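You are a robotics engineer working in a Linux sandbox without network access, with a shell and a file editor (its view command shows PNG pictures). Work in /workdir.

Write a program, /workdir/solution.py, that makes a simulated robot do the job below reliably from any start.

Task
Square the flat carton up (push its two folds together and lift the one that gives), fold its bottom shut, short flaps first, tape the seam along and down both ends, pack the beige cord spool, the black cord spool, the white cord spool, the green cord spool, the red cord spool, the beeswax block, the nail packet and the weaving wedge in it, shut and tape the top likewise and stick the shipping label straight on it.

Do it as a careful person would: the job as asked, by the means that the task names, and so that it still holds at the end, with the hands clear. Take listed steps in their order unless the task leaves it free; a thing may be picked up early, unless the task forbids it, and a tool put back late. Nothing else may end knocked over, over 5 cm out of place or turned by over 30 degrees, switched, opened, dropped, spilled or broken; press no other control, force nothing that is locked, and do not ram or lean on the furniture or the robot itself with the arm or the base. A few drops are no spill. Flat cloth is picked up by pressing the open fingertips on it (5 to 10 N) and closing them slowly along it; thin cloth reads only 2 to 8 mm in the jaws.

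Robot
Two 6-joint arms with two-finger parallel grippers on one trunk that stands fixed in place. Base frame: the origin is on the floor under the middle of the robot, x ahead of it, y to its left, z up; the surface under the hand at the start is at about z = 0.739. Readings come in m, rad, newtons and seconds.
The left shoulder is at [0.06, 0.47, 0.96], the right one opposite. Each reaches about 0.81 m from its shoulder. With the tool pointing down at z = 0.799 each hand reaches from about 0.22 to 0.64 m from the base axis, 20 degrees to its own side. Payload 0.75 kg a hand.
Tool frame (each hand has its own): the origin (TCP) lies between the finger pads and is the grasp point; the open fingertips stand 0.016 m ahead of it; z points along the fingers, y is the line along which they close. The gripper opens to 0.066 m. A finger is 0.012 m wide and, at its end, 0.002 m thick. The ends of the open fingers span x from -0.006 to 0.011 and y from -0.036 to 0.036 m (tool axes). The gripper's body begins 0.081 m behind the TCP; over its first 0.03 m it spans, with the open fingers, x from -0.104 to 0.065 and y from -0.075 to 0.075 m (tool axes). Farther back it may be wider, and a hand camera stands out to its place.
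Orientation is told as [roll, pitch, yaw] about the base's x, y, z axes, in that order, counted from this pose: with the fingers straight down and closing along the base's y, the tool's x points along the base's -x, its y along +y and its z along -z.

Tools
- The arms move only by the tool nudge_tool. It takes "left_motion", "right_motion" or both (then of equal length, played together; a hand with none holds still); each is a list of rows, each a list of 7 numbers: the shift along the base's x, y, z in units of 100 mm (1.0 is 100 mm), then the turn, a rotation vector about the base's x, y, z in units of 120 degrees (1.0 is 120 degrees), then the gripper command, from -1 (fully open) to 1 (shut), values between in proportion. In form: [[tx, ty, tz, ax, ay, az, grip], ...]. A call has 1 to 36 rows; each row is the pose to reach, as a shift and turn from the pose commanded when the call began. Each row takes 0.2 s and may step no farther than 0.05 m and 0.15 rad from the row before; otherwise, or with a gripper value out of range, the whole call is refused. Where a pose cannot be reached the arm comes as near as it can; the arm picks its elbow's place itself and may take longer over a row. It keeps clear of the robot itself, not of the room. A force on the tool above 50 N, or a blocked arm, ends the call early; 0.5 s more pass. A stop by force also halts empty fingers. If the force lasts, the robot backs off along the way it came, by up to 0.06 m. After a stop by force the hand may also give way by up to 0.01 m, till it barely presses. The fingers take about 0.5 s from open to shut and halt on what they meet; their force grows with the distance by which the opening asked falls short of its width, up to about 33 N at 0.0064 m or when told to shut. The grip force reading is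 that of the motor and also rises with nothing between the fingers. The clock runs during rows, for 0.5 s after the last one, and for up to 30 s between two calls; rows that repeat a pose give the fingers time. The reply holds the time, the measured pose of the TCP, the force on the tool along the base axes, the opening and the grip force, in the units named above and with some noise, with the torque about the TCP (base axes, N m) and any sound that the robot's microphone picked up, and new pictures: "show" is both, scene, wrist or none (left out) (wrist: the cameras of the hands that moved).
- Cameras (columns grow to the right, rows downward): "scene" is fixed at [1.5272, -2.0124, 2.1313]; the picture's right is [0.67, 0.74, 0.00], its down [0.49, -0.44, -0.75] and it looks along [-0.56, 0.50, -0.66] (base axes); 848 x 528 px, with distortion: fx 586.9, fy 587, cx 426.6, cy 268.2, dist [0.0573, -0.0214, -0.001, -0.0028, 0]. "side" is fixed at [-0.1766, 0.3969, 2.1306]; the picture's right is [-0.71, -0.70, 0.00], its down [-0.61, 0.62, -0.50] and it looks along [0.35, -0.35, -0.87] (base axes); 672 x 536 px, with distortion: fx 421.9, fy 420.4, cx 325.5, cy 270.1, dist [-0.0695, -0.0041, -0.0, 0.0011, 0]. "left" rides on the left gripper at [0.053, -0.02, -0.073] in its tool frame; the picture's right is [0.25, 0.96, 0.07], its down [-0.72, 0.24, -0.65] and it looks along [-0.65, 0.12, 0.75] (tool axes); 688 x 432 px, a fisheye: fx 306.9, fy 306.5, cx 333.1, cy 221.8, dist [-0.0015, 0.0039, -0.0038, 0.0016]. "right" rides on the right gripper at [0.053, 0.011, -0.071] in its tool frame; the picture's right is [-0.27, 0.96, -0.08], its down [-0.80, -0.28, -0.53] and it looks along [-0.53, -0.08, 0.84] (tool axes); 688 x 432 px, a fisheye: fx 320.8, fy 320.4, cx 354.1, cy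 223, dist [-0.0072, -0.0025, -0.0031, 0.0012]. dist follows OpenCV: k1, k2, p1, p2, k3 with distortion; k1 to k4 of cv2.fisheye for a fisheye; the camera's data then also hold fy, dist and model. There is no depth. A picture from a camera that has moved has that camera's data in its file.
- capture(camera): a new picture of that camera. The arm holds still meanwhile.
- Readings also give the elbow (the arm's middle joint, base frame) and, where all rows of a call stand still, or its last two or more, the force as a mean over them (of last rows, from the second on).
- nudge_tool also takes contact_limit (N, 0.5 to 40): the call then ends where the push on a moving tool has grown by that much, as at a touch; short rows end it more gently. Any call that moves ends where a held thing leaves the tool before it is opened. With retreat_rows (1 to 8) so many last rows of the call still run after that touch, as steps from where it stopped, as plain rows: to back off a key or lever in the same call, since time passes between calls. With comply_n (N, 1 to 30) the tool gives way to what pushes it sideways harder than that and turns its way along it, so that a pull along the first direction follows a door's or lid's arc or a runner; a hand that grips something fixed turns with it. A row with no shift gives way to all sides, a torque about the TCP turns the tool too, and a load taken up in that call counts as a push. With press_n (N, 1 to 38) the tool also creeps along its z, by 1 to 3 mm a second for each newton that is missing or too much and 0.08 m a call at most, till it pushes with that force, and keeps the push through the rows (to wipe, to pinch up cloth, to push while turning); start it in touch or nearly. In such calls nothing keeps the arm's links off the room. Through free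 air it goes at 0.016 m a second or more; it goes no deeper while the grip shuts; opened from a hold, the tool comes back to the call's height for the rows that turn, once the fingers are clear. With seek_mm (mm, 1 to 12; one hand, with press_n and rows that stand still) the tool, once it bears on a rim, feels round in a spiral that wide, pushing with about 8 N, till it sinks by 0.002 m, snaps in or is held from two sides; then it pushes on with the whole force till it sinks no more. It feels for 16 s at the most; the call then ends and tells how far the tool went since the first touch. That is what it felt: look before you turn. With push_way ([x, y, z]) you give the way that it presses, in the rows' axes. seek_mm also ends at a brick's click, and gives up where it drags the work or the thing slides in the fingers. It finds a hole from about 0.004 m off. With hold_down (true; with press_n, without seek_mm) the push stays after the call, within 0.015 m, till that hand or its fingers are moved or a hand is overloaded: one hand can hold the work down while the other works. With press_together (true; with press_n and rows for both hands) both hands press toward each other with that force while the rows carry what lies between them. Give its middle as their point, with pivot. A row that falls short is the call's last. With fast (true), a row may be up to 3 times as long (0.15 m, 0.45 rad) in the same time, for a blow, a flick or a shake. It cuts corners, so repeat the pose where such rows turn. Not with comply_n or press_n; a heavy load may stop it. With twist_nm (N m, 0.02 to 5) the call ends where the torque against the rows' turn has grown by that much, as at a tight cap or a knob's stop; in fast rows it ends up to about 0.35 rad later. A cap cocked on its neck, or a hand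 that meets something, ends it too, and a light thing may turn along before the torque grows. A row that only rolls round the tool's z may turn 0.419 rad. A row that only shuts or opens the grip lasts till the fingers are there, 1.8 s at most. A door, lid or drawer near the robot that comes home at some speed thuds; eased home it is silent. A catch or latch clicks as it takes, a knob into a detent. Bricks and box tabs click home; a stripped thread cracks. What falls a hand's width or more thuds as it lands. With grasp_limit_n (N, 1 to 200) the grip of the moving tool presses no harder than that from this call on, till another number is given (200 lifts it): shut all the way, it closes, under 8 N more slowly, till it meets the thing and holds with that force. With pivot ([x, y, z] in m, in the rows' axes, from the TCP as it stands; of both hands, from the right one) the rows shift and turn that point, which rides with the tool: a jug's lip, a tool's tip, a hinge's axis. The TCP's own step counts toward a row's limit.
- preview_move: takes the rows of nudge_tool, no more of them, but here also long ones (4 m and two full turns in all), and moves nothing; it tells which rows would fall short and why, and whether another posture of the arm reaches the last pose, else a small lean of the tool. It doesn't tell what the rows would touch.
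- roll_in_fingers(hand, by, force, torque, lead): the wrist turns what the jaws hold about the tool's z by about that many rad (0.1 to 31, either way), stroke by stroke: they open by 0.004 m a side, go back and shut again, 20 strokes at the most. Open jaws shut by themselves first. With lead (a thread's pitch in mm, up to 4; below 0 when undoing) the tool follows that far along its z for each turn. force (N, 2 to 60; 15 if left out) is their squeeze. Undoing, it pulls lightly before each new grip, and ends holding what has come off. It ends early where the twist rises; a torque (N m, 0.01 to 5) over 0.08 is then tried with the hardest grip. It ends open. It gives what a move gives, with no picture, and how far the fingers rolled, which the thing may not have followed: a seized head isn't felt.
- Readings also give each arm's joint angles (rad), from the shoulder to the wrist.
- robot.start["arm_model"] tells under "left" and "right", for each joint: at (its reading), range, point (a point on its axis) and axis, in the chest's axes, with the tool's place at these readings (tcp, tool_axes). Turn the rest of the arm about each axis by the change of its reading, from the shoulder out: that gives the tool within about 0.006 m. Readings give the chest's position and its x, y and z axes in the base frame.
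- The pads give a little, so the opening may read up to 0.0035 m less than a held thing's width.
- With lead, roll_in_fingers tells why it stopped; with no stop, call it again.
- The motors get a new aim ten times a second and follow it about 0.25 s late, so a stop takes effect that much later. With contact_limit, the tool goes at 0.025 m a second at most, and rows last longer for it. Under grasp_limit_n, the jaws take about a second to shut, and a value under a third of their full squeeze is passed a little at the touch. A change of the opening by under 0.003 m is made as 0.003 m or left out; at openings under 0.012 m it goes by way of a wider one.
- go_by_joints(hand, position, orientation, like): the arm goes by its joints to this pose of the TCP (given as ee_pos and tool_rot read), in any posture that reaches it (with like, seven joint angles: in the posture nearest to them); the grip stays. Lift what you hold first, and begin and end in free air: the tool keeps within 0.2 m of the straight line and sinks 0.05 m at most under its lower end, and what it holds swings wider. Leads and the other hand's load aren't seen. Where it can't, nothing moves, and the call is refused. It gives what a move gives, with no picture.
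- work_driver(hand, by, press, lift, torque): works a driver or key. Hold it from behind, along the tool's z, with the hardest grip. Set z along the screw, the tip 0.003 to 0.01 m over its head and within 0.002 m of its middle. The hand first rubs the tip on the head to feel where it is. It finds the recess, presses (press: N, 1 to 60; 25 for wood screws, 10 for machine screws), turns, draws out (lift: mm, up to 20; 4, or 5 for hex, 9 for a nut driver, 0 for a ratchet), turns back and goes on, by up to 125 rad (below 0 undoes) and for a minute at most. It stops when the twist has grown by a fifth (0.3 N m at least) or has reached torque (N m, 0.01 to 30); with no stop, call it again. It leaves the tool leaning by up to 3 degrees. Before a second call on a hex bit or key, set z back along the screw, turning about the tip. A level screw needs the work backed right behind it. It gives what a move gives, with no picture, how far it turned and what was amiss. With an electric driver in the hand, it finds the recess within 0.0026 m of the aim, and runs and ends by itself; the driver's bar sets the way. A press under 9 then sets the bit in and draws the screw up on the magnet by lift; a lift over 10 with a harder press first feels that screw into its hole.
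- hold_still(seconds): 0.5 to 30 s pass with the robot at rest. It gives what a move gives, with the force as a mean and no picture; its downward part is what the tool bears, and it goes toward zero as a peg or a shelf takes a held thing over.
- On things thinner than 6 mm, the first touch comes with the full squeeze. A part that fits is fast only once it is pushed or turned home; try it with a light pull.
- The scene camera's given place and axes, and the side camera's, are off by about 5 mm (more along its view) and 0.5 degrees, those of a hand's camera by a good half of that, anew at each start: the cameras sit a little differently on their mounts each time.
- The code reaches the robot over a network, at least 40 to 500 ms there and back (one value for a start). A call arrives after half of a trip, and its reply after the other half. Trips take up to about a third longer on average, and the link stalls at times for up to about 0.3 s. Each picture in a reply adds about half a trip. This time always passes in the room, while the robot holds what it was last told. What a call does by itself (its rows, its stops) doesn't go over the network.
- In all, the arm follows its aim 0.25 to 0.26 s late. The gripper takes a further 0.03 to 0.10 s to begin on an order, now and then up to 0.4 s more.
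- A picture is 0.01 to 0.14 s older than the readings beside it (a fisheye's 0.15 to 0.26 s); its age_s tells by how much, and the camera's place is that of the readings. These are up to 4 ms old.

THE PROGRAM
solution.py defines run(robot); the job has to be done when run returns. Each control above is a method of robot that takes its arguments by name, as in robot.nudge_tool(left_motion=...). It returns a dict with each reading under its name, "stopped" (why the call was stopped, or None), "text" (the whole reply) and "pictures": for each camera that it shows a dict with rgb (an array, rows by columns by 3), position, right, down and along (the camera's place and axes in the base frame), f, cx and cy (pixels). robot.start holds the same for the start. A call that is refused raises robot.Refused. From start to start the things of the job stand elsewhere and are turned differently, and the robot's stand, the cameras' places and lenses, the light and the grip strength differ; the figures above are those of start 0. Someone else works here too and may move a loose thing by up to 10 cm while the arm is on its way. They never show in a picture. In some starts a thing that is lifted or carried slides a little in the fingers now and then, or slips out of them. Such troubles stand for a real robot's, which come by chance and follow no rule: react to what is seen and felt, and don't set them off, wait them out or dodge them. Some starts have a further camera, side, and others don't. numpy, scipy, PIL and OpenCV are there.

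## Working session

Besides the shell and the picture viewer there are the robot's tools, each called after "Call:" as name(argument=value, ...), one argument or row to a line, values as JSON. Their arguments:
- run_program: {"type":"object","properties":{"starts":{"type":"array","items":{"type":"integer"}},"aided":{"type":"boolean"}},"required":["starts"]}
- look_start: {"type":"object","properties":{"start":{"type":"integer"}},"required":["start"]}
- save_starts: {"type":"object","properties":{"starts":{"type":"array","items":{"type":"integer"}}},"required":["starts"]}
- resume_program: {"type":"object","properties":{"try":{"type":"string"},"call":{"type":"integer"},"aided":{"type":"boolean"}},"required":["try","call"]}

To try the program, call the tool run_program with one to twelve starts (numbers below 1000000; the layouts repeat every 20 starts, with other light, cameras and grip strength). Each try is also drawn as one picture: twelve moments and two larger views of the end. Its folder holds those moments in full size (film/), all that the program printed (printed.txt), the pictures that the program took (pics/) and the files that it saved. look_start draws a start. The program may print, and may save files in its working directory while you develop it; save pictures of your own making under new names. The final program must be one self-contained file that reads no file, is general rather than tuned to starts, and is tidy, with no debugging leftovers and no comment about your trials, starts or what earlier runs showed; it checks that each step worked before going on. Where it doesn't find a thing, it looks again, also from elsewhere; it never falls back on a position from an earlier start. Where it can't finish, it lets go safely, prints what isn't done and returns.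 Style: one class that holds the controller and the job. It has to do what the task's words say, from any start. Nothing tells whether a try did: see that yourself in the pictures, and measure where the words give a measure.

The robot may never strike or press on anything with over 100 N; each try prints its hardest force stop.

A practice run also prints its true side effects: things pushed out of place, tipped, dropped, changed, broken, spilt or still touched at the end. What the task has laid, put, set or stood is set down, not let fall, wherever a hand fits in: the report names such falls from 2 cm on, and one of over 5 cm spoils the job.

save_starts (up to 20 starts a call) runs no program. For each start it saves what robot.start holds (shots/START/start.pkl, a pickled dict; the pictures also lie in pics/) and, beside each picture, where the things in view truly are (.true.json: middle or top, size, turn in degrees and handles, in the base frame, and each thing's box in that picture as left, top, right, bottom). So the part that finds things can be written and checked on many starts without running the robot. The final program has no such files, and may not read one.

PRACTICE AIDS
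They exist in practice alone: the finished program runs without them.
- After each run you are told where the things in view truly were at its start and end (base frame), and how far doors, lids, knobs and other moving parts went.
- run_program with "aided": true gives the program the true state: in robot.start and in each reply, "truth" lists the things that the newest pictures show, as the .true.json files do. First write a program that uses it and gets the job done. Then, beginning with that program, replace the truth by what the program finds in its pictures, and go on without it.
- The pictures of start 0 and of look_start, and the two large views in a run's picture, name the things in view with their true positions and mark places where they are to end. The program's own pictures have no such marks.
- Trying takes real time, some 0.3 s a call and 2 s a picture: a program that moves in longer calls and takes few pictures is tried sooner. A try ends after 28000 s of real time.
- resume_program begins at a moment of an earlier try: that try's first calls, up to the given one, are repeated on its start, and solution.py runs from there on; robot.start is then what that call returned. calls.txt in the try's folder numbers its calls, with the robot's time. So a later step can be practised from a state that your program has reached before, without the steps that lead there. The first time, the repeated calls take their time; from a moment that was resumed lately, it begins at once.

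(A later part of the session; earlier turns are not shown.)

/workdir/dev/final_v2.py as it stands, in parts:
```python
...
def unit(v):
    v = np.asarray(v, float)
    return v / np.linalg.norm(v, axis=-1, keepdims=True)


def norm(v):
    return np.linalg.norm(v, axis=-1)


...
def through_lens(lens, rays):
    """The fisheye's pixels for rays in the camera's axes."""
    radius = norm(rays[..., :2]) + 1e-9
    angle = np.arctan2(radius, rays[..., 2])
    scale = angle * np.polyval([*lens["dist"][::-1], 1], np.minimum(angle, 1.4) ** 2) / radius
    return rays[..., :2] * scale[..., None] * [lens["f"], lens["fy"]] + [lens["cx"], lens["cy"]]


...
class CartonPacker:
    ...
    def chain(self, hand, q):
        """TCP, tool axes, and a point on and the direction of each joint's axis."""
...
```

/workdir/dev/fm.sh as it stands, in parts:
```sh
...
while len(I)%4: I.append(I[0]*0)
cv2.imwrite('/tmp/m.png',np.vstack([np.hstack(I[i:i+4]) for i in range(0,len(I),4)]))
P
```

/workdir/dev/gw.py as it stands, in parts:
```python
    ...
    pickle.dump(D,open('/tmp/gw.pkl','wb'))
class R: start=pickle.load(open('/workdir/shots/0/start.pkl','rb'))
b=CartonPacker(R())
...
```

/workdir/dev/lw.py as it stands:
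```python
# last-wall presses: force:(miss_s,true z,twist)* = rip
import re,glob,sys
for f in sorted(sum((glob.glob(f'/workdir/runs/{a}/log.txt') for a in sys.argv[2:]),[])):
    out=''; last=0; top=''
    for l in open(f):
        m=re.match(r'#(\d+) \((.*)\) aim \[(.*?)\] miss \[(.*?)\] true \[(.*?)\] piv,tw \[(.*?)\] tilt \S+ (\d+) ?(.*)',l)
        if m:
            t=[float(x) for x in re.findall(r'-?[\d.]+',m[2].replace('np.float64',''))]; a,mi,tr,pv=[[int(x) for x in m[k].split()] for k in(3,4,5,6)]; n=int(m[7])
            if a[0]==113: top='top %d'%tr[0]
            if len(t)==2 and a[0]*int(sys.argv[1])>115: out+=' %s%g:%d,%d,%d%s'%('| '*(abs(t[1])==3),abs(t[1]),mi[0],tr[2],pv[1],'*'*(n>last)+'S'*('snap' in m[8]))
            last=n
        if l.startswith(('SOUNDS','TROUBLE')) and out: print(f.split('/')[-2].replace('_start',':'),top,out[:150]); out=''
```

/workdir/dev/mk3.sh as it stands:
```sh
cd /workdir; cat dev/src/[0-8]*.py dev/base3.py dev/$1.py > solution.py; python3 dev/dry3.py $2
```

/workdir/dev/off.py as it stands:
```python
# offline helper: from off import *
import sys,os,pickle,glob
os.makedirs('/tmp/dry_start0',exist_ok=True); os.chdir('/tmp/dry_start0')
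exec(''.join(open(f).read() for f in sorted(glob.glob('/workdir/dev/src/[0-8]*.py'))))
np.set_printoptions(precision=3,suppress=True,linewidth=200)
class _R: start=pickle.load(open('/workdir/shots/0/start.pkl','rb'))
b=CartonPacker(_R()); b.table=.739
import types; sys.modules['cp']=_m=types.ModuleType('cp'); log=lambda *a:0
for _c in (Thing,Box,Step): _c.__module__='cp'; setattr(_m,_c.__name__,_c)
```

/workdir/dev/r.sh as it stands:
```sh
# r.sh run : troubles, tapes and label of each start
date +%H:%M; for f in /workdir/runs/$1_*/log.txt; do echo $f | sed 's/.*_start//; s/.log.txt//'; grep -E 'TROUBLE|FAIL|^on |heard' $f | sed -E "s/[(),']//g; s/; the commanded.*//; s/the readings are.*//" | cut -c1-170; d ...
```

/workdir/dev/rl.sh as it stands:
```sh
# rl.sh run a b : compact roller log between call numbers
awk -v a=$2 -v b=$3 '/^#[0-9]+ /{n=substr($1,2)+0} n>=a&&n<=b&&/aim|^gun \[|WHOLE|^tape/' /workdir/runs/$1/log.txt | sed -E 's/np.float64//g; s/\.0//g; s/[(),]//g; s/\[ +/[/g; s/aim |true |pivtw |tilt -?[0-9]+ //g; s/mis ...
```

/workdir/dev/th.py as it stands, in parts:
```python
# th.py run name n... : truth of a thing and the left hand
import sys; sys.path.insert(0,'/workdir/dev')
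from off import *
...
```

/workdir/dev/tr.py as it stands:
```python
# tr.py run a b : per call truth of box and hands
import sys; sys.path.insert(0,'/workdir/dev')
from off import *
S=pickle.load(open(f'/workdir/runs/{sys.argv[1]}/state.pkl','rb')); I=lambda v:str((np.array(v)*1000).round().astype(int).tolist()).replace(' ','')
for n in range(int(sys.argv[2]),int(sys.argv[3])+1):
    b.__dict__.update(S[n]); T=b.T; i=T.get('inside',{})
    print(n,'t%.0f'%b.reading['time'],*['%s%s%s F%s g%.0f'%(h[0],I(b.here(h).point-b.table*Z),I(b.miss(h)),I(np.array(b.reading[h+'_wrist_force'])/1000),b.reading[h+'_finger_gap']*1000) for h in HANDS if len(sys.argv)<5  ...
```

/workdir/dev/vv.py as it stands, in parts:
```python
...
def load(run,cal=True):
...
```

```bash
cd /workdir; ls runs/090_start101 runs/090_start101/film | tr '\n' ' '; ls runs/090_start101/pics | wc -l; sed -n '200,204p' runs/090_start101/calls.txt | cut -c1-200; cat runs/090_start101/pics/$(ls runs/090_start101/pics | grep json | tail -1) | tr -d ' \n' | cut -c1-500
```

```text
runs/090_start101: calls.txt film film.png pics printed.txt solution.py  runs/090_start101/film: 00_0s.png 01_62s.png 02_119s.png 03_192s.png 04_331s.png 05_523s.png 06_729s.png 07_950s.png 08_1171s.png 09_1446s.png 10_1784s.png 11_2153s.png 264
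200 623.6 s nudge_tool
201 627.7 s nudge_tool
202 631.9 s nudge_tool
203 639.5 s nudge_tool
204 644.0 s nudge_tool
{"position":[0.2189,-0.1739,1.2587],"right":[0.8002,0.2756,0.5326],"down":[0.2978,-0.9535,0.0459],"along":[0.5205,0.1219,-0.8452],"f":330.0,"cx":346.3,"cy":203.0,"fy":329.6,"dist":[-0.0103,-0.0146,-0.0058,0.0006],"model":"fisheye","age_s":0.198}
```

View /workdir/runs/090_start101/film.png

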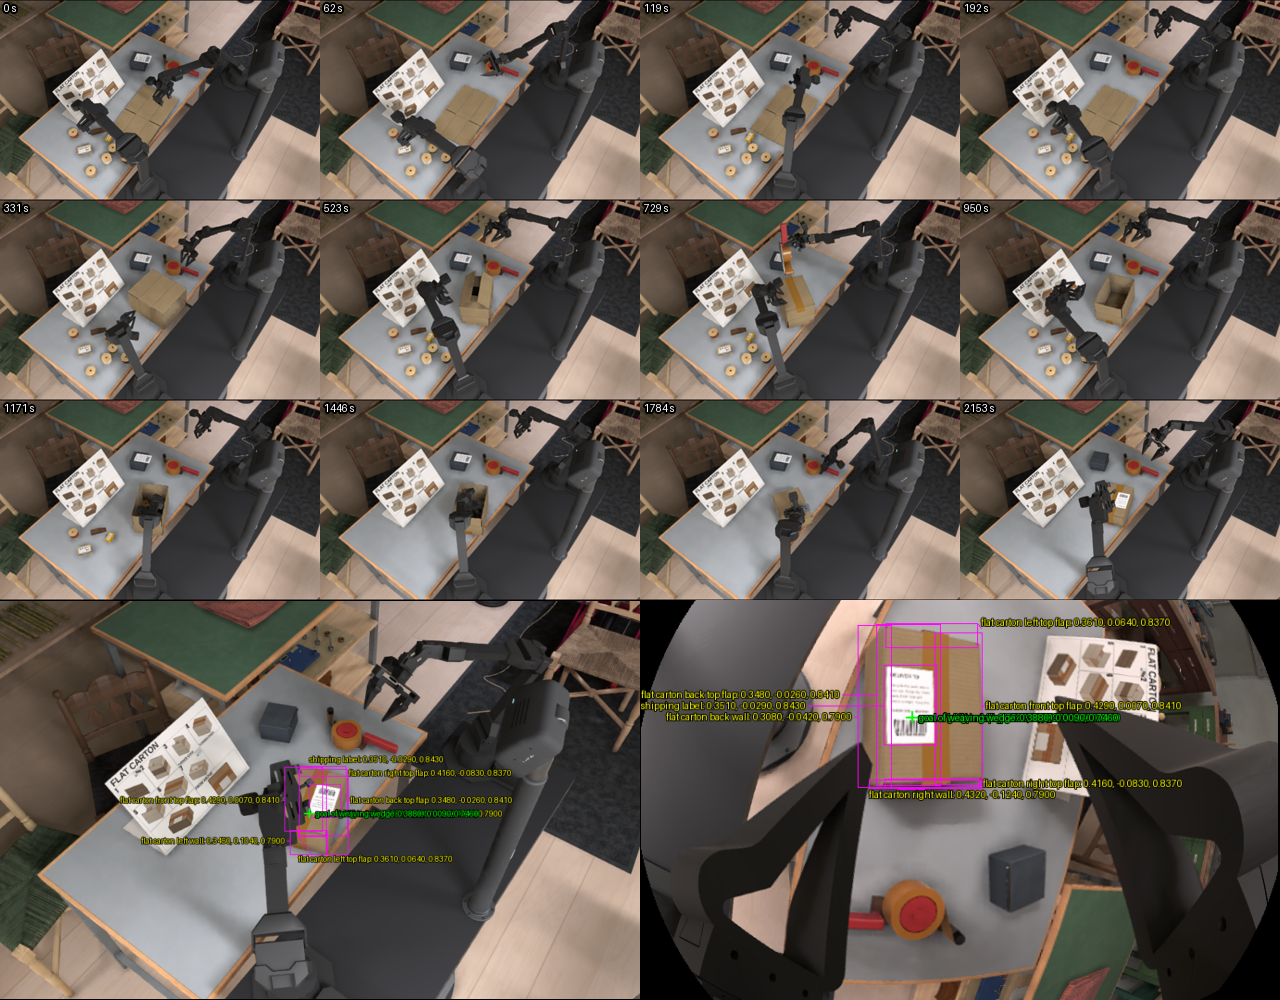

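```bash
cd /workdir && cat > dev/ck.py <<'E'
# ck.py 'glob' : per unaided try: bottom tape (top view, 2 walls), open carton, top tape 2 walls, label
import sys; sys.path.insert(0,'/workdir/dev')
import glob,json,cv2,numpy as np,pickle,importlib.util
sp=importlib.util.spec_from_file_location('f','/workdir/dev/final_v2.py'); F=importlib.util.module_from_spec(sp); sp.loader.exec_module(F)
class R: start=pickle.load(open('/workdir/shots/0/start.pkl','rb'))
b=F.CartonPacker(R()); N=190
def at(j,h,q):
    p,Rm=b.chain(h,np.array(q,float))[:2]; return np.linalg.norm(p+Rm@[.053,0,-.072]-j['position'])<.06 and np.dot(Rm@[-.58,0,.81],j['along'])>.96
def crop(f,j,pt,half):
    e=np.array(j['position']); d=np.array(pt)-e; z=F.unit(d); x=F.unit(np.cross(z,[0,0,1.]) if abs(z[2])<.75 else np.cross(z,[1.,0,0])); y=np.cross(z,x)
    g=np.linspace(-half,half,N); rays=d+g[None,:,None]*x+g[:,None,None]*y
    px=F.through_lens(j,rays@np.array([j['right'],j['down'],j['along']]).T).astype(np.float32)
    im=cv2.remap(cv2.imread(f),px,None,cv2.INTER_LINEAR); return np.clip(im*(115/max(im.mean(),30)),0,255).astype(np.uint8)
rows=[]
for d in sorted(glob.glob('/workdir/runs/'+sys.argv[1])):
    P=[(int(f.split('/')[-1].split('_')[0]),f.split('_')[-1][:-5],f[:-4]+'png',json.load(open(f))) for f in glob.glob(d+'/pics/*[tt].json')]; P.sort(key=lambda p:p[0])
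    W=[i for i,p in enumerate(P[:-1]) if i>30 and p[1]=='left' and at(p[3],'left',F.WALL_LOOK) and P[i+1][1]=='right']
    low=[i for i,p in enumerate(P) if i>30 and p[1]=='left' and p[3]['position'][2]<.93 and p[3]['position'][1]>.14 and i not in W]
    T=[]; blank=np.zeros((N,N,3),np.uint8)
    def add(i,pt,half): T.append(crop(P[i][2],P[i][3],pt,half) if i is not None and i<len(P) else blank)
    bot=[i for i in W if not low or i<low[0]]; top=[i for i in W if low and i>low[-1]]
    i=bot[-1] if bot else None
    add(i and i-2,[.388,-.015,.93],.16); add(i,[.35,.1,.9],.11); add(i and i+1,[.426,-.13,.9],.11)
    add(low[-1]+1 if low else None,[.365,.055,.8],.15); add(low[-1]+3 if low else None,[.365,.055,.8],.15)
    i=top[-1] if top else None
    add(i,[.35,.1,.81],.11); add(i and i+1,[.426,-.13,.81],.11); add(len(P)-1,[.388,-.015,.845],.16)
    r=np.hstack(T); cv2.putText(r,d.split('start')[-1],(2,16),0,.55,(0,255,255),2); rows.append(r)
cv2.imwrite('/tmp/m.png',np.vstack(rows))
E
python3 dev/ck.py '090*'
```

```text
(no output)
```

View /tmp/m.png

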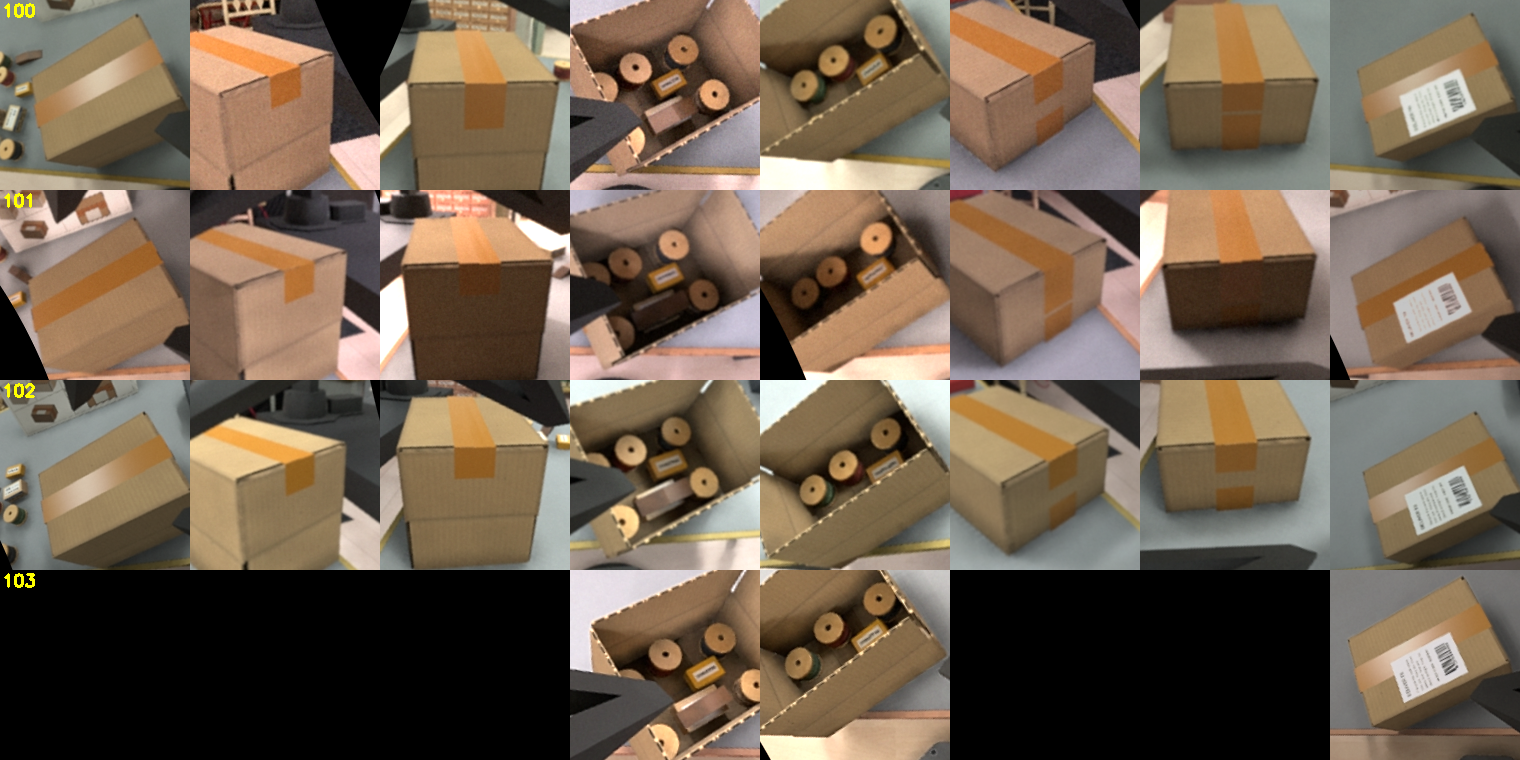

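```bash
cd /workdir && sed -i "s/j\['along'\])>.96/j['along'])>.9/; s/N=190/N=150/" dev/ck.py; sh dev/mk3.sh f19 0
```

```text
dry END 0
```

Call:
run_program(
  starts=[100,66],
  aided=true,
)

```text
start 100: the program ran to its end; ended at 1692 s after 700 calls; force stops 0; side effects: none; picture: runs/091_start100/film.png
truly, at the start (base frame, m): flat carton middle [0.435, 0.1, 0.741], turned -93.0 degrees; beige cord spool middle [0.423, 0.411, 0.761], turned -72.0 degrees; flat carton inside top [0.39, 0.102, 0.828], turned -93.0 degrees; black cord spool middle [0.318, 0.325, 0.761], turned -52.0 degrees; white cord spool middle [0.34, 0.416, 0.761], turned 34.0 degrees; green cord spool middle [0.618, 0.433, 0.761], turned 58.0 degrees; red cord spool middle [0.554, 0.403, 0.761], turned 98.0 degrees; beeswax block middle [0.501, 0.32, 0.751], turned -81.0 degrees; nail packet middle [0.411, 0.338, 0.755], turned -13.0 degrees; weaving wedge middle [0.619, 0.325, 0.749], turned -83.0 degrees; shipping label middle [0.565, -0.292, 0.814], turned -93.0 degrees; flat carton back bottom flap middle [0.332, -0.065, 0.751], turned to 0.0 degrees (shut 90.0, open 0.0); flat carton back wall middle [0.426, -0.07, 0.751], turned to 178.0 degrees (shut 90.0, open 0.0); flat carton front bottom flap middle [0.341, 0.105, 0.741], turned to 0.0 degrees (shut 90.0, open 0.0); flat carton left bottom flap middle [0.347, 0.14, 0.748], turned to 0.0 degrees (shut 90.0, open 0.0); flat carton left wall middle [0.436, 0.135, 0.748], turned to 2.0 degrees (shut 90.0, open 0.0)
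truly, at the end (base frame, m): flat carton middle [0.446, 0.143, 0.792], turned -3.0 degrees; beige cord spool middle [0.517, 0.0, 0.769], turned 46.0 degrees; flat carton inside top [0.442, 0.056, 0.747], turned -3.0 degrees; black cord spool middle [0.522, 0.102, 0.769], turned -49.0 degrees; white cord spool middle [0.347, 0.011, 0.769], turned 43.0 degrees; green cord spool middle [0.357, 0.104, 0.769], turned -14.0 degrees; red cord spool middle [0.432, 0.114, 0.767], turned 108.0 degrees; beeswax block middle [0.482, 0.063, 0.758], turned 175.0 degrees; nail packet middle [0.437, 0.021, 0.76], turned -2.0 degrees; weaving wedge middle [0.442, 0.017, 0.786], turned -3.0 degrees; shipping label middle [0.565, -0.292, 0.814], turned -93.0 degrees; red tape gun middle [0.418, -0.406, 0.768], turned 9.0 degrees; label feeder middle [0.59, -0.294, 0.777], turned -93.0 degrees; flat carton front top flap middle [0.444, 0.1, 0.842], turned to 90.1 degrees (shut 90.0, open 0.0)
truly, parts that move: flat carton back bottom flap turns from 90 (shut) to 0 (open) degrees: 0 at the start, 0 to 90.3 on the way, 90.1 at the end; flat carton back wall turns from 90 (shut) to 0 (open) degrees: 178 at the start, 45 to 178 on the way, 90.3 at the end; flat carton front bottom flap turns from 90 (shut) to 0 (open) degrees: 0 at the start, 0 to 90.3 on the way, 90 at the end; flat carton left bottom flap turns from 90 (shut) to 0 (open) degrees: 0 at the start, 0 to 99.7 on the way, 89.7 at the end; flat carton left wall turns from 90 (shut) to 0 (open) degrees: 2 at the start, 2 to 135 on the way, 89.7 at the end; flat carton right bottom flap turns from 90 (shut) to 0 (open) degrees: -0 at the start, -0 to 96.7 on the way, 89.7 at the end; flat carton back top flap turns from 90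 (shut) to 0 (open) degrees: 0 at the start, -0.4 to 90.3 on the way, 90.1 at the end; flat carton front top flap turns from 90 (shut) to 0 (open) degrees: 0 at the start, -1.5 to 90.3 on the way, 90.1 at the end

start 66: the program ran to its end; ended at 1873 s after 708 calls; force stops 0; side effects: none; picture: runs/091_start66/film.png
truly, at the start (base frame, m): beige cord spool middle [0.445, 0.257, 0.766], turned -73.0 degrees; flat carton inside top [0.386, 0.106, 0.832], turned -98.0 degrees; black cord spool middle [0.634, 0.379, 0.766], turned -57.0 degrees; white cord spool middle [0.326, 0.384, 0.766], turned -23.0 degrees; green cord spool middle [0.354, 0.302, 0.766], turned 70.0 degrees; red cord spool middle [0.39, 0.479, 0.766], turned 118.0 degrees; beeswax block middle [0.536, 0.261, 0.755], turned -103.0 degrees; nail packet middle [0.502, 0.405, 0.759], turned -1.0 degrees; weaving wedge middle [0.615, 0.241, 0.754], turned -91.0 degrees; shipping label middle [0.483, -0.301, 0.818], turned -101.0 degrees; flat carton back bottom flap middle [0.314, -0.056, 0.755], turned to 0.0 degrees (shut 90.0, open 0.0); flat carton front bottom flap middle [0.337, 0.113, 0.745], turned to 0.0 degrees (shut 90.0, open 0.0); flat carton left bottom flap middle [0.345, 0.147, 0.752], turned to 0.0 degrees (shut 90.0, open 0.0); flat carton right bottom flap middle [0.314, -0.091, 0.748], turned to -0.0 degrees (shut 90.0, open 0.0); flat carton back wall middle [0.407, -0.068, 0.755], turned to 178.0 degrees (shut 90.0, open 0.0); flat carton left wall middle [0.434, 0.135, 0.752], turned to 2.0 degrees (shut 90.0, open 0.0)
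truly, at the end (base frame, m): flat carton inside top [0.39, -0.019, 0.751], turned -71.0 degrees; black cord spool middle [0.46, -0.08, 0.773], turned -115.0 degrees; white cord spool middle [0.321, 0.053, 0.773], turned -112.0 degrees; red cord spool middle [0.436, 0.012, 0.771], turned 37.0 degrees; beeswax block middle [0.408, -0.049, 0.762], turned 102.0 degrees; nail packet middle [0.345, -0.034, 0.764], turned -71.0 degrees; weaving wedge middle [0.355, -0.043, 0.79], turned -73.0 degrees; shipping label middle [0.359, -0.036, 0.848], turned 19.0 degrees; flat carton left top flap middle [0.366, 0.054, 0.843], turned to 89.9 degrees (shut 90.0, open 0.0); flat carton back top flap middle [0.351, -0.037, 0.846], turned to 90.2 degrees (shut 90.0, open 0.0); flat carton right top flap middle [0.416, -0.095, 0.843], turned to 89.9 degrees (shut 90.0, open 0.0); flat carton left wall middle [0.351, 0.094, 0.796], turned to 88.4 degrees (shut 90.0, open 0.0); flat carton back wall middle [0.31, -0.051, 0.796], turned to 91.6 degrees (shut 90.0, open 0.0); flat carton front top flap middle [0.431, -0.004, 0.846], turned to 90.1 degrees (shut 90.0, open 0.0); flat carton right wall middle [0.431, -0.136, 0.796], turned to 88.4 degrees (shut 90.0, open 0.0)
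truly, parts that move: flat carton back bottom flap turns from 90 (shut) to 0 (open) degrees: 0 at the start, 0 to 90.3 on the way, 90.1 at the end; flat carton front bottom flap turns from 90 (shut) to 0 (open) degrees: 0 at the start, 0 to 90.3 on the way, 90 at the end; flat carton left bottom flap turns from 90 (shut) to 0 (open) degrees: 0 at the start, 0 to 97.4 on the way, 89.7 at the end; flat carton right bottom flap turns from 90 (shut) to 0 (open) degrees: -0 at the start, -0 to 96.4 on the way, 89.7 at the end; flat carton back wall turns from 90 (shut) to 0 (open) degrees: 178 at the start, 45 to 178 on the way, 91.6 at the end; flat carton left wall turns from 90 (shut) to 0 (open) degrees: 2 at the start, 2 to 135 on the way, 88.4 at the end; flat carton back top flap turns from 90 (shut) to 0 (open) degrees: 0 at the start, 0 to 90.3 on the way, 90.2 at the end; flat carton front top flap turns from 90 (shut) to 0 (open) degrees: 0 at the start, -0.1 to 90.3 on the way, 90.1 at the end
```

```bash
cd /workdir && sh dev/r.sh 091; python3 dev/lw.py -1 '091*' | cut -c1-190; python3 dev/lw.py 1 '091*' | cut -c1-190; sed -n '/STEP 14/,$p' runs/091_start100/log.txt | grep -v aim | cut -c1-130 | head -30
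```

```text
07:53
100
TROUBLE #608 [tape 1178 tape_seam 1155 lay_tape 1124] Troublethe tape does not stick to the wall
TROUBLE #644 [tape 1178 tape_seam 1147 bring 944] Troublethe right arm has no posture for the way from [ 0.566 -0.08   0.945]
TROUBLE #667 [tape 1178 tape_seam 1147 bring 944] Troublethe right arm has no posture for the way from [ 0.567 -0.079  0.945]
TROUBLE #690 [tape 1178 tape_seam 1147 bring 944] Troublethe right arm has no posture for the way from [ 0.567 -0.079  0.945]
66
on [ 0.006 -0.002 -0.002 -1.064] 0.8962264150943396
100:True 66:True 66:True 
091:100   | 3:5,-39,-1 5:0,-39,-2 6:2,-41,-2* | 3:1,-14,-2 5:1,-15,-2 6:1,-14,-2*
091:100   | 3:3,-39,-1 5:0,-39,-1 6:1,-40,-2* | 3:1,-16,-2 5:0,-15,-2 6:0,-17,-3*
091:66   | 3:8,-41,-2* 6:0,-43,-1* | 3:1,-15,-2 5:0,-14,-2 6:0,-14,-2 6.8:0,-15,-2*
091:66   | 3:4,-40,-2* 6:1,-41,-2 | 3:1,-16,-2 5:1,-16,-2 6:0,-17,-2*
091:100   | 3:0,-14,-1 5:0,-15,-1 6:0,-17,0* | 3:0,-36,0 5:0,-36,-1 6:-1,-39,0* 5:-1,-37,0 5:-1,-37,0 5:-1,-37,0S
091:100   | 3:-1,-14,-1S 5:-2,-15,-1S 6:-3,-18,0S 6.8:-3,-18,0S 7.6:-3,-18,0S 8.5:-4,-19,1S 10:-10,-29,4S 11:-10,-28,5S
091:66   | 3:1,-11,-1 5:0,-12,-1 6:-1,-15,0* | 3:0,-35,0 5:0,-36,0* 5:-1,-39,1 5:0,-38,2 5:0,-38,2S
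091:66   | 3:-1,-15,-1 5:0,-14,-1 6:-1,-15,-1* | 3:1,-37,-1 5:0,-38,0* 5:0,-41,0 5:-2,-40,0 5:-1,-40,0S
== STEP 14 tape the top #537 t1318 pic98
box [0.384, 0.035, 147.51, 89.985, 85.9, 52.671, 86.361, 54.716] 0.92
#554 L685 l [ 0  2 -2] r [ 0  0 -1] 90 [0.386, 0.039, 0.747] -32.0 bT=51 fT=52 lT=88 rT=88
#556 L1149 l [ 0 -2  0] r [ 0  0 -1] 90 [0.387, 0.037, 0.747] -32.0 
gun at [ 0.372 -0.431  4.985] 0.96
hover [ 0.373 -0.429  4.716] 0.85
gap 0.0226
gap 0.0217 [-0.001  0.004 -0.004]
gap 0.0217
gun [-3. -3.  6.] [ 3. -0. -1.] 0.5
#595 L1118 l [-1  1  0] r [-4  1  1] 90 [0.386, 0.037, 0.747] -32.0 
EDGE -7
TROUBLE #608 [('tape', 1178), ('tape_seam', 1155), ('lay_tape', 1124)] Trouble('the tape does not stick to the wall')
gun [-2. -0.  4.] [1. 3. 1.] 0.58
box [0.44, 0.051, 176.539, 90.333, 89.576, 91.201, 90.675, 91.049] 0.95
#643 L685 l [1 1 0] r [ 0 -2  0] 90 [0.442, 0.056, 0.747] -3.0 
TROUBLE #644 [('tape', 1178), ('tape_seam', 1147), ('bring', 944)] Trouble('the right arm has no posture for the way from [ 0.566 
box [0.44, 0.051, 176.881, 90.141, 89.405, 90.458, 90.447, 90.781] 0.96
#666 L685 l [-2  1  0] r [ 0 -1  1] 90 [0.442, 0.056, 0.747] -3.0 
TROUBLE #667 [('tape', 1178), ('tape_seam', 1147), ('bring', 944)] Trouble('the right arm has no posture for the way from [ 0.567 
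box [0.44, 0.052, 176.792, 90.063, 89.04, 90.948, 91.008, 93.562] 0.95
#689 L685 l [-1  1  0] r [ 0 -1  0] 90 [0.442, 0.056, 0.747] -3.0 
TROUBLE #690 [('tape', 1178), ('tape_seam', 1147), ('bring', 944)] Trouble('the right arm has no posture for the way from [ 0.567 
END 700
```

```bash
cd /workdir && sh dev/rl.sh 091_start100 575 612 | cut -c1-64; python3 dev/tr.py 091_start100 607 618 | cut -c1-125; sh dev/rl.sh 091_start100 150 300 | grep -E "gun|#.* (14|16|20|64) " | cut -c1-64; grep -h "^gun \[" runs/08[89]*/log.txt runs/091*/log.txt | tr -s ' ' | sed 's/gun //; s/\. /,/g; s/\.\]/]/g; s/ //g' | paste -sd' ' | cut -c1-1500
```

```text
#580 [-166 0 40] [0 2 2] [-176 -1 43] [2 -1] 0 snap
#581 -40 [-156 0 -30] [-2 2 0] [-162 -7 -29] [1 -1] 0 
#583 -40 3 [-136 0 -29] [3 0 -10] [-138 -9 -39] [1 -1] 0 
#584 -40 5 [-133 0 -29] [0 0 -10] [-138 -11 -39] [2 -1] 0 
#585 -40 6 [-133 0 -29] [1 0 -10] [-138 -11 -40] [2 -2] 1 
#587 -40 3 [-133 0 -2] [1 -2 -11] [-139 -13 -16] [2 -2] 1 
#588 -40 5 [-132 0 -2] [0 -1 -12] [-138 -10 -15] [1 -2] 1 
#589 -40 6 [-132 0 -2] [0 0 -12] [-140 -10 -17] [2 -3] 2 
#590 -40 [-144 0 -2] [-5 0 0] [-156 -9 -4] [2 -2] 2 
#592 14 [-98 0 28] [2 -2 -5] [-100 -13 27] [1 -1] 2 
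#593 14 0 7 [-98 0 12] [2 -2 -6] [-100 -14 9] [2 -2] 2 
#594 14 2 10 [-50 0 6] [0 -2 -1] [-52 -15 9] [2 -1] 2 
#596 16 2 10 [30 0 6] [5 -3 -1] [29 -15 9] [2 -2] 2 snap
#597 20 1 10 [122 0 6] [-3 0 -1] [114 -13 9] [2 -2] 3 snap
#598 64 0 4 [104 0 6] [2 -3 -1] [108 -17 8] [2 -1] 3 snap
#599 71 [146 0 -7] [1 0 -2] [149 -14 -6] [2 -1] 3 snap
#601 71 -3 [136 0 -7] [-1 -1 -10] [136 -15 -14] [2 -1] 3 snap
#602 71 -5 [135 0 -7] [-2 -2 -10] [137 -13 -15] [2 -1] 3 snap
#603 71 -6 [135 0 -7] [-3 -1 -10] [138 -12 -18] [2 0] 3 snap
#604 71 -6.8 [135 0 -7] [-3 -1 -10] [137 -15 -18] [2 0] 3 snap
#605 71 -7.6 [135 0 -7] [-3 -1 -10] [137 -15 -18] [2 0] 3 snap
#606 71 -8.5 [135 0 -7] [-4 -1 -10] [138 -14 -19] [2 1] 3 snap
#607 71 -10 [135 0 -7] [-10 -1 -12] [137 -14 -29] [2 4] 3 snap
#608 71 -11 [135 0 -7] [-10 -1 -15] [136 -15 -28] [3 5] 3 snap
gun [-2. -0. 4.] [1. 3. 1.] 0.58
607 t1488 l[391,102,108][1,-1,1] F[5,-2,27] g65 r[271,107,102][8,-6,-12] F[-6,8,-7] g22 [388,35,747] -31.0 90
608 t1489 l[391,102,108][1,-1,1] F[3,-1,26] g65 r[271,107,102][8,-6,-15] F[-6,5,-8] g23 [388,35,747] -31.0 90
609 t1490 l[392,101,109][3,-1,1] F[-1,2,4] g66 r[271,107,102][34,-19,-9] F[-2,4,-7] g23 [426,42,747] -13.0 90
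610 t1490 l[392,101,109][4,0,1] F[1,0,3] g66 r[305,89,93][3,-2,0] F[0,0,-1] g23 [444,55,747] -3.0 90
611 t1498 l[392,101,109][4,0,1] F[2,0,3] g66 r[300,89,166][-1,-1,-7] F[1,9,-7] g23 [444,55,747] -3.0 90
612 t1504 l[392,101,109][4,0,1] F[0,1,4] g66 r[524,-54,148][2,-5,1] F[-7,-3,-3] g22 [444,55,747] -3.0 90
613 t1505 l[392,101,109][4,0,1] F[1,0,4] g66 r[524,-54,148][2,-5,0] F[-8,-2,-4] g22 [444,55,747] -3.0 90
614 t1505 l[392,101,109][4,0,1] F[1,0,4] g66 r[524,-54,148][2,-5,0] F[-8,-2,-4] g22 [444,55,747] -3.0 90
615 t1507 l[392,101,109][4,0,1] F[1,0,4] g66 r[524,-54,148][3,-4,1] F[-8,-3,-4] g22 [444,55,747] -3.0 90
616 t1507 l[392,101,109][4,0,1] F[1,0,4] g66 r[524,-54,148][3,-4,1] F[-8,-3,-4] g22 [444,55,747] -3.0 90
617 t1516 l[392,101,109][4,0,1] F[1,0,4] g66 r[511,-270,152][1,0,-1] F[7,0,-6] g22 [444,55,747] -3.0 90
618 t1524 l[392,101,109][4,0,1] F[1,-1,4] g66 r[553,-456,37][0,-2,-1] F[0,-1,-2] g22 [444,55,747] -3.0 90
gun [-1. -1. 2.] [-0. 1. 0.] 0.56
#223 14 [-98 0 28] [1 2 -1] [-106 3 29] [0 -2] 2 
#224 14 0 7 [-98 0 12] [2 -2 -6] [-103 -1 10] [0 -2] 3 
#225 14 2 10 [-50 0 6] [1 -2 0] [-55 0 10] [0 -1] 5 
#227 16 2 10 [30 0 6] [3 0 -1] [24 3 10] [0 -2] 7 
#228 20 1 10 [122 0 6] [-7 1 -1] [109 3 10] [0 -1] 9 
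#229 64 0 4 [104 0 6] [0 -1 -3] [102 3 9] [0 -1] 9 
gun [-2. 0. 0.] [1. -1. 1.] 0.64
[-0,1,1][-1,-1,1]0.63 [7,0,3][0,-2,1]0.72 [2,1,1][-1,-2,1]0.64 [11,2,1][-2,-1,2]0.65 [-1,1,4][-0,-1,1]0.62 [4,1,4][-0,-2,1]0.67 [-0,1,3][-1,-1,1]0.63 [8,1,2][-1,-1,1]0.67 [-2,1,4][-1,-1,1]0.61 [6,1,2][-1,-1,1]0.67 [-2,0,5][-1,1,1]0.77 [-2,-1,6][-1,0,3]0.81 [-3,0,3][-1,2,1]0.74 [-3,-1,4][-0,1,3]0.8 [-0,1,4][-1,0,0]0.53 [-1,1,6][0,-0,1]0.7 [-2,1,3][0,0,1]0.57 [1,1,4][1,-0,1]0.71 [-1,1,5][1,0,1]0.61 [3,1,5][1,-1,1]0.73 [-2,2,2][-0,1,1]0.5 [-0,2,1][1,2,1]0.64 [-3,2,1][-1,2,1]0.42 [1,3,-0][4,3,2]0.63 [-2,1,4][-1,0,1]0.54 [-2,1,5][-0,0,1]0.7 [-3,-1,8][2,-1,0]0.58 [-2,-1,5][0,-0,1]0.69 [-2,3,2][-2,-1,1]0.75 [9,1,4][1,0,1]0.74 [-1,2,2][-1,-1,1]0.76 [10,1,2][1,1,1]0.73 [-2,2,5][-1,-1,0]0.7 [4,2,4][-0,2,1]0.6 [-3,-1,8][2,-1,-0]0.53 [-3,-1,7][2,-0,1]0.71 [-1,-1,2][-0,1,0]0.56 [-2,0,0][1,-1,1]0.64 [-3,-3,6][3,-0,-1]0.5 [-2,-0,4][1,3,1]0.58 [0,3,3][-1,3,1]0.5 [1,2,3][-2,3,1]0.5 [-1,1,6][-2,3,0]0.47 [-2,0,7][1,1,1]0.61
```

```bash
cd /workdir; cat dev/vv.py | cut -c1-330; grep -n "troll" -A7 dev/base3.py | head -14 | cut -c1-380; grep -n "def view" -A6 dev/base3.py | cut -c1-250
```

```text
# offline views: from vv import *; b,V,T=load('063_start0')
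import sys,time,json; sys.path.insert(0,'/workdir/dev')
import os; os.path.exists("/tmp/m.png") and os.remove("/tmp/m.png")
from off import *
def load(run,cal=True):
    st=int(run.split('start')[1]); L=pickle.load(open(f'/workdir/runs/{run}/log.pkl','rb'))[0]
    class R: start=pickle.load(open(f'/workdir/shots/{st%20}/start.pkl','rb'))
    b=CartonPacker(R()); b.st=st; V=[]; T={}; b.TT=[]
    for c,o,r in L:
        b.reading=o; b.robot.hold_still=lambda seconds:o; b.robot.capture=lambda camera:r; V.append(b.view(c) if c in HANDS else None); t={t['name']:t for t in r.get('truth') or []}; T.update(t); b.TT.append(t)
    b.rgb=[r['pictures'][c]['rgb'] for c,o,r in L]
    if cal:
        if run<'064': C=pickle.load(open('/workdir/dev/calib2.pkl','rb'))[st]
        else: S=pickle.load(open(f'/workdir/runs/{run}/state.pkl','rb')); C=S[max(S)]
        b.offset,b.mount,b.table=C['offset'],C['mount'],C['table']
    return b,V,T
def show(b,V,idx,P=None,cols=4,sc=.5,crop=None):
    I=[]
    for i in idx:
        im=b.rgb[i][...,::-1].copy(); im[np.isnan(V[i].colour[...,0]),0]|=96
        if crop is not None:
            c=b.project(V[i],np.array(crop[0])); M=np.array([[sc,0,crop[1]/2-sc*c[0]],[0,sc,crop[1]/2-sc*c[1]]]); im=cv2.warpAffine(im,M,(crop[1],crop[1]),flags=cv2.INTER_CUBIC)
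        else: M=np.array([[sc,0,0],[0,sc,0]]); im=cv2.resize(im,None,fx=sc,fy=sc,interpolation=cv2.INTER_AREA)
        if P is not None:
            for u,v in (b.project(V[i],P).reshape(-1,2)*sc+M[:,2]).round().astype(int):
                if 0<=u<im.shape[1] and 0<=v<im.shape[0]: im[v,u]=(0,255,0)
        cv2.putText(im,'%d:%d'%(b.st,i),(3,13),0,.45,(0,255,255),1); I.append(im)
    if cols: tile(I,cols)
    return I
def tile(I,cols):
    I=list(I)
    while len(I)%cols: I.append(I[0]*0)
    cv2.imwrite('/tmp/m.png',np.vstack([np.hstack(I[i:i+cols]) for i in range(0,len(I),cols)]))
STARTS=[0,1,2,3,4,6,7,8,11,12]
83:def _troll(s,tag=''):
84-    g=s.T.get('red tape gun'); i=s.T.get('inside')
85-    if i: s.tb=Box(np.array([*i['top'][:2],s.box.rim[2]+.0015]),(i['yaw']-60)%180+60)
86-    if not g or not hasattr(s,'tb'): return log('no truth')
87-    h,c=np.array(g['handles'][0]),np.array(g['centre']); R=s.pose('right')[1]; from scipy.optimize import least_squares as ls
88-    f=lambda w:np.r_[(R@exp_rot(w)@[.094,-.0152,0]-c+h)*1000,np.degrees(np.arccos(-(R@exp_rot(w))[2,2]))-g['tilt'],w[0]*100]
89-    w=ls(f,np.zeros(3)).x; G=R@exp_rot(w); M=np.array([s.tb.s,s.tb.n,Z]); I=lambda v:(v*1000).round().astype(int); M2=np.array([s.box.s,s.box.n,Z])
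90-    if tag=='get': return I(M@(h+G@(ROLLER+.05*X)-s.tb.point(up=BOARD)))
--
92:B.troll=_troll
```

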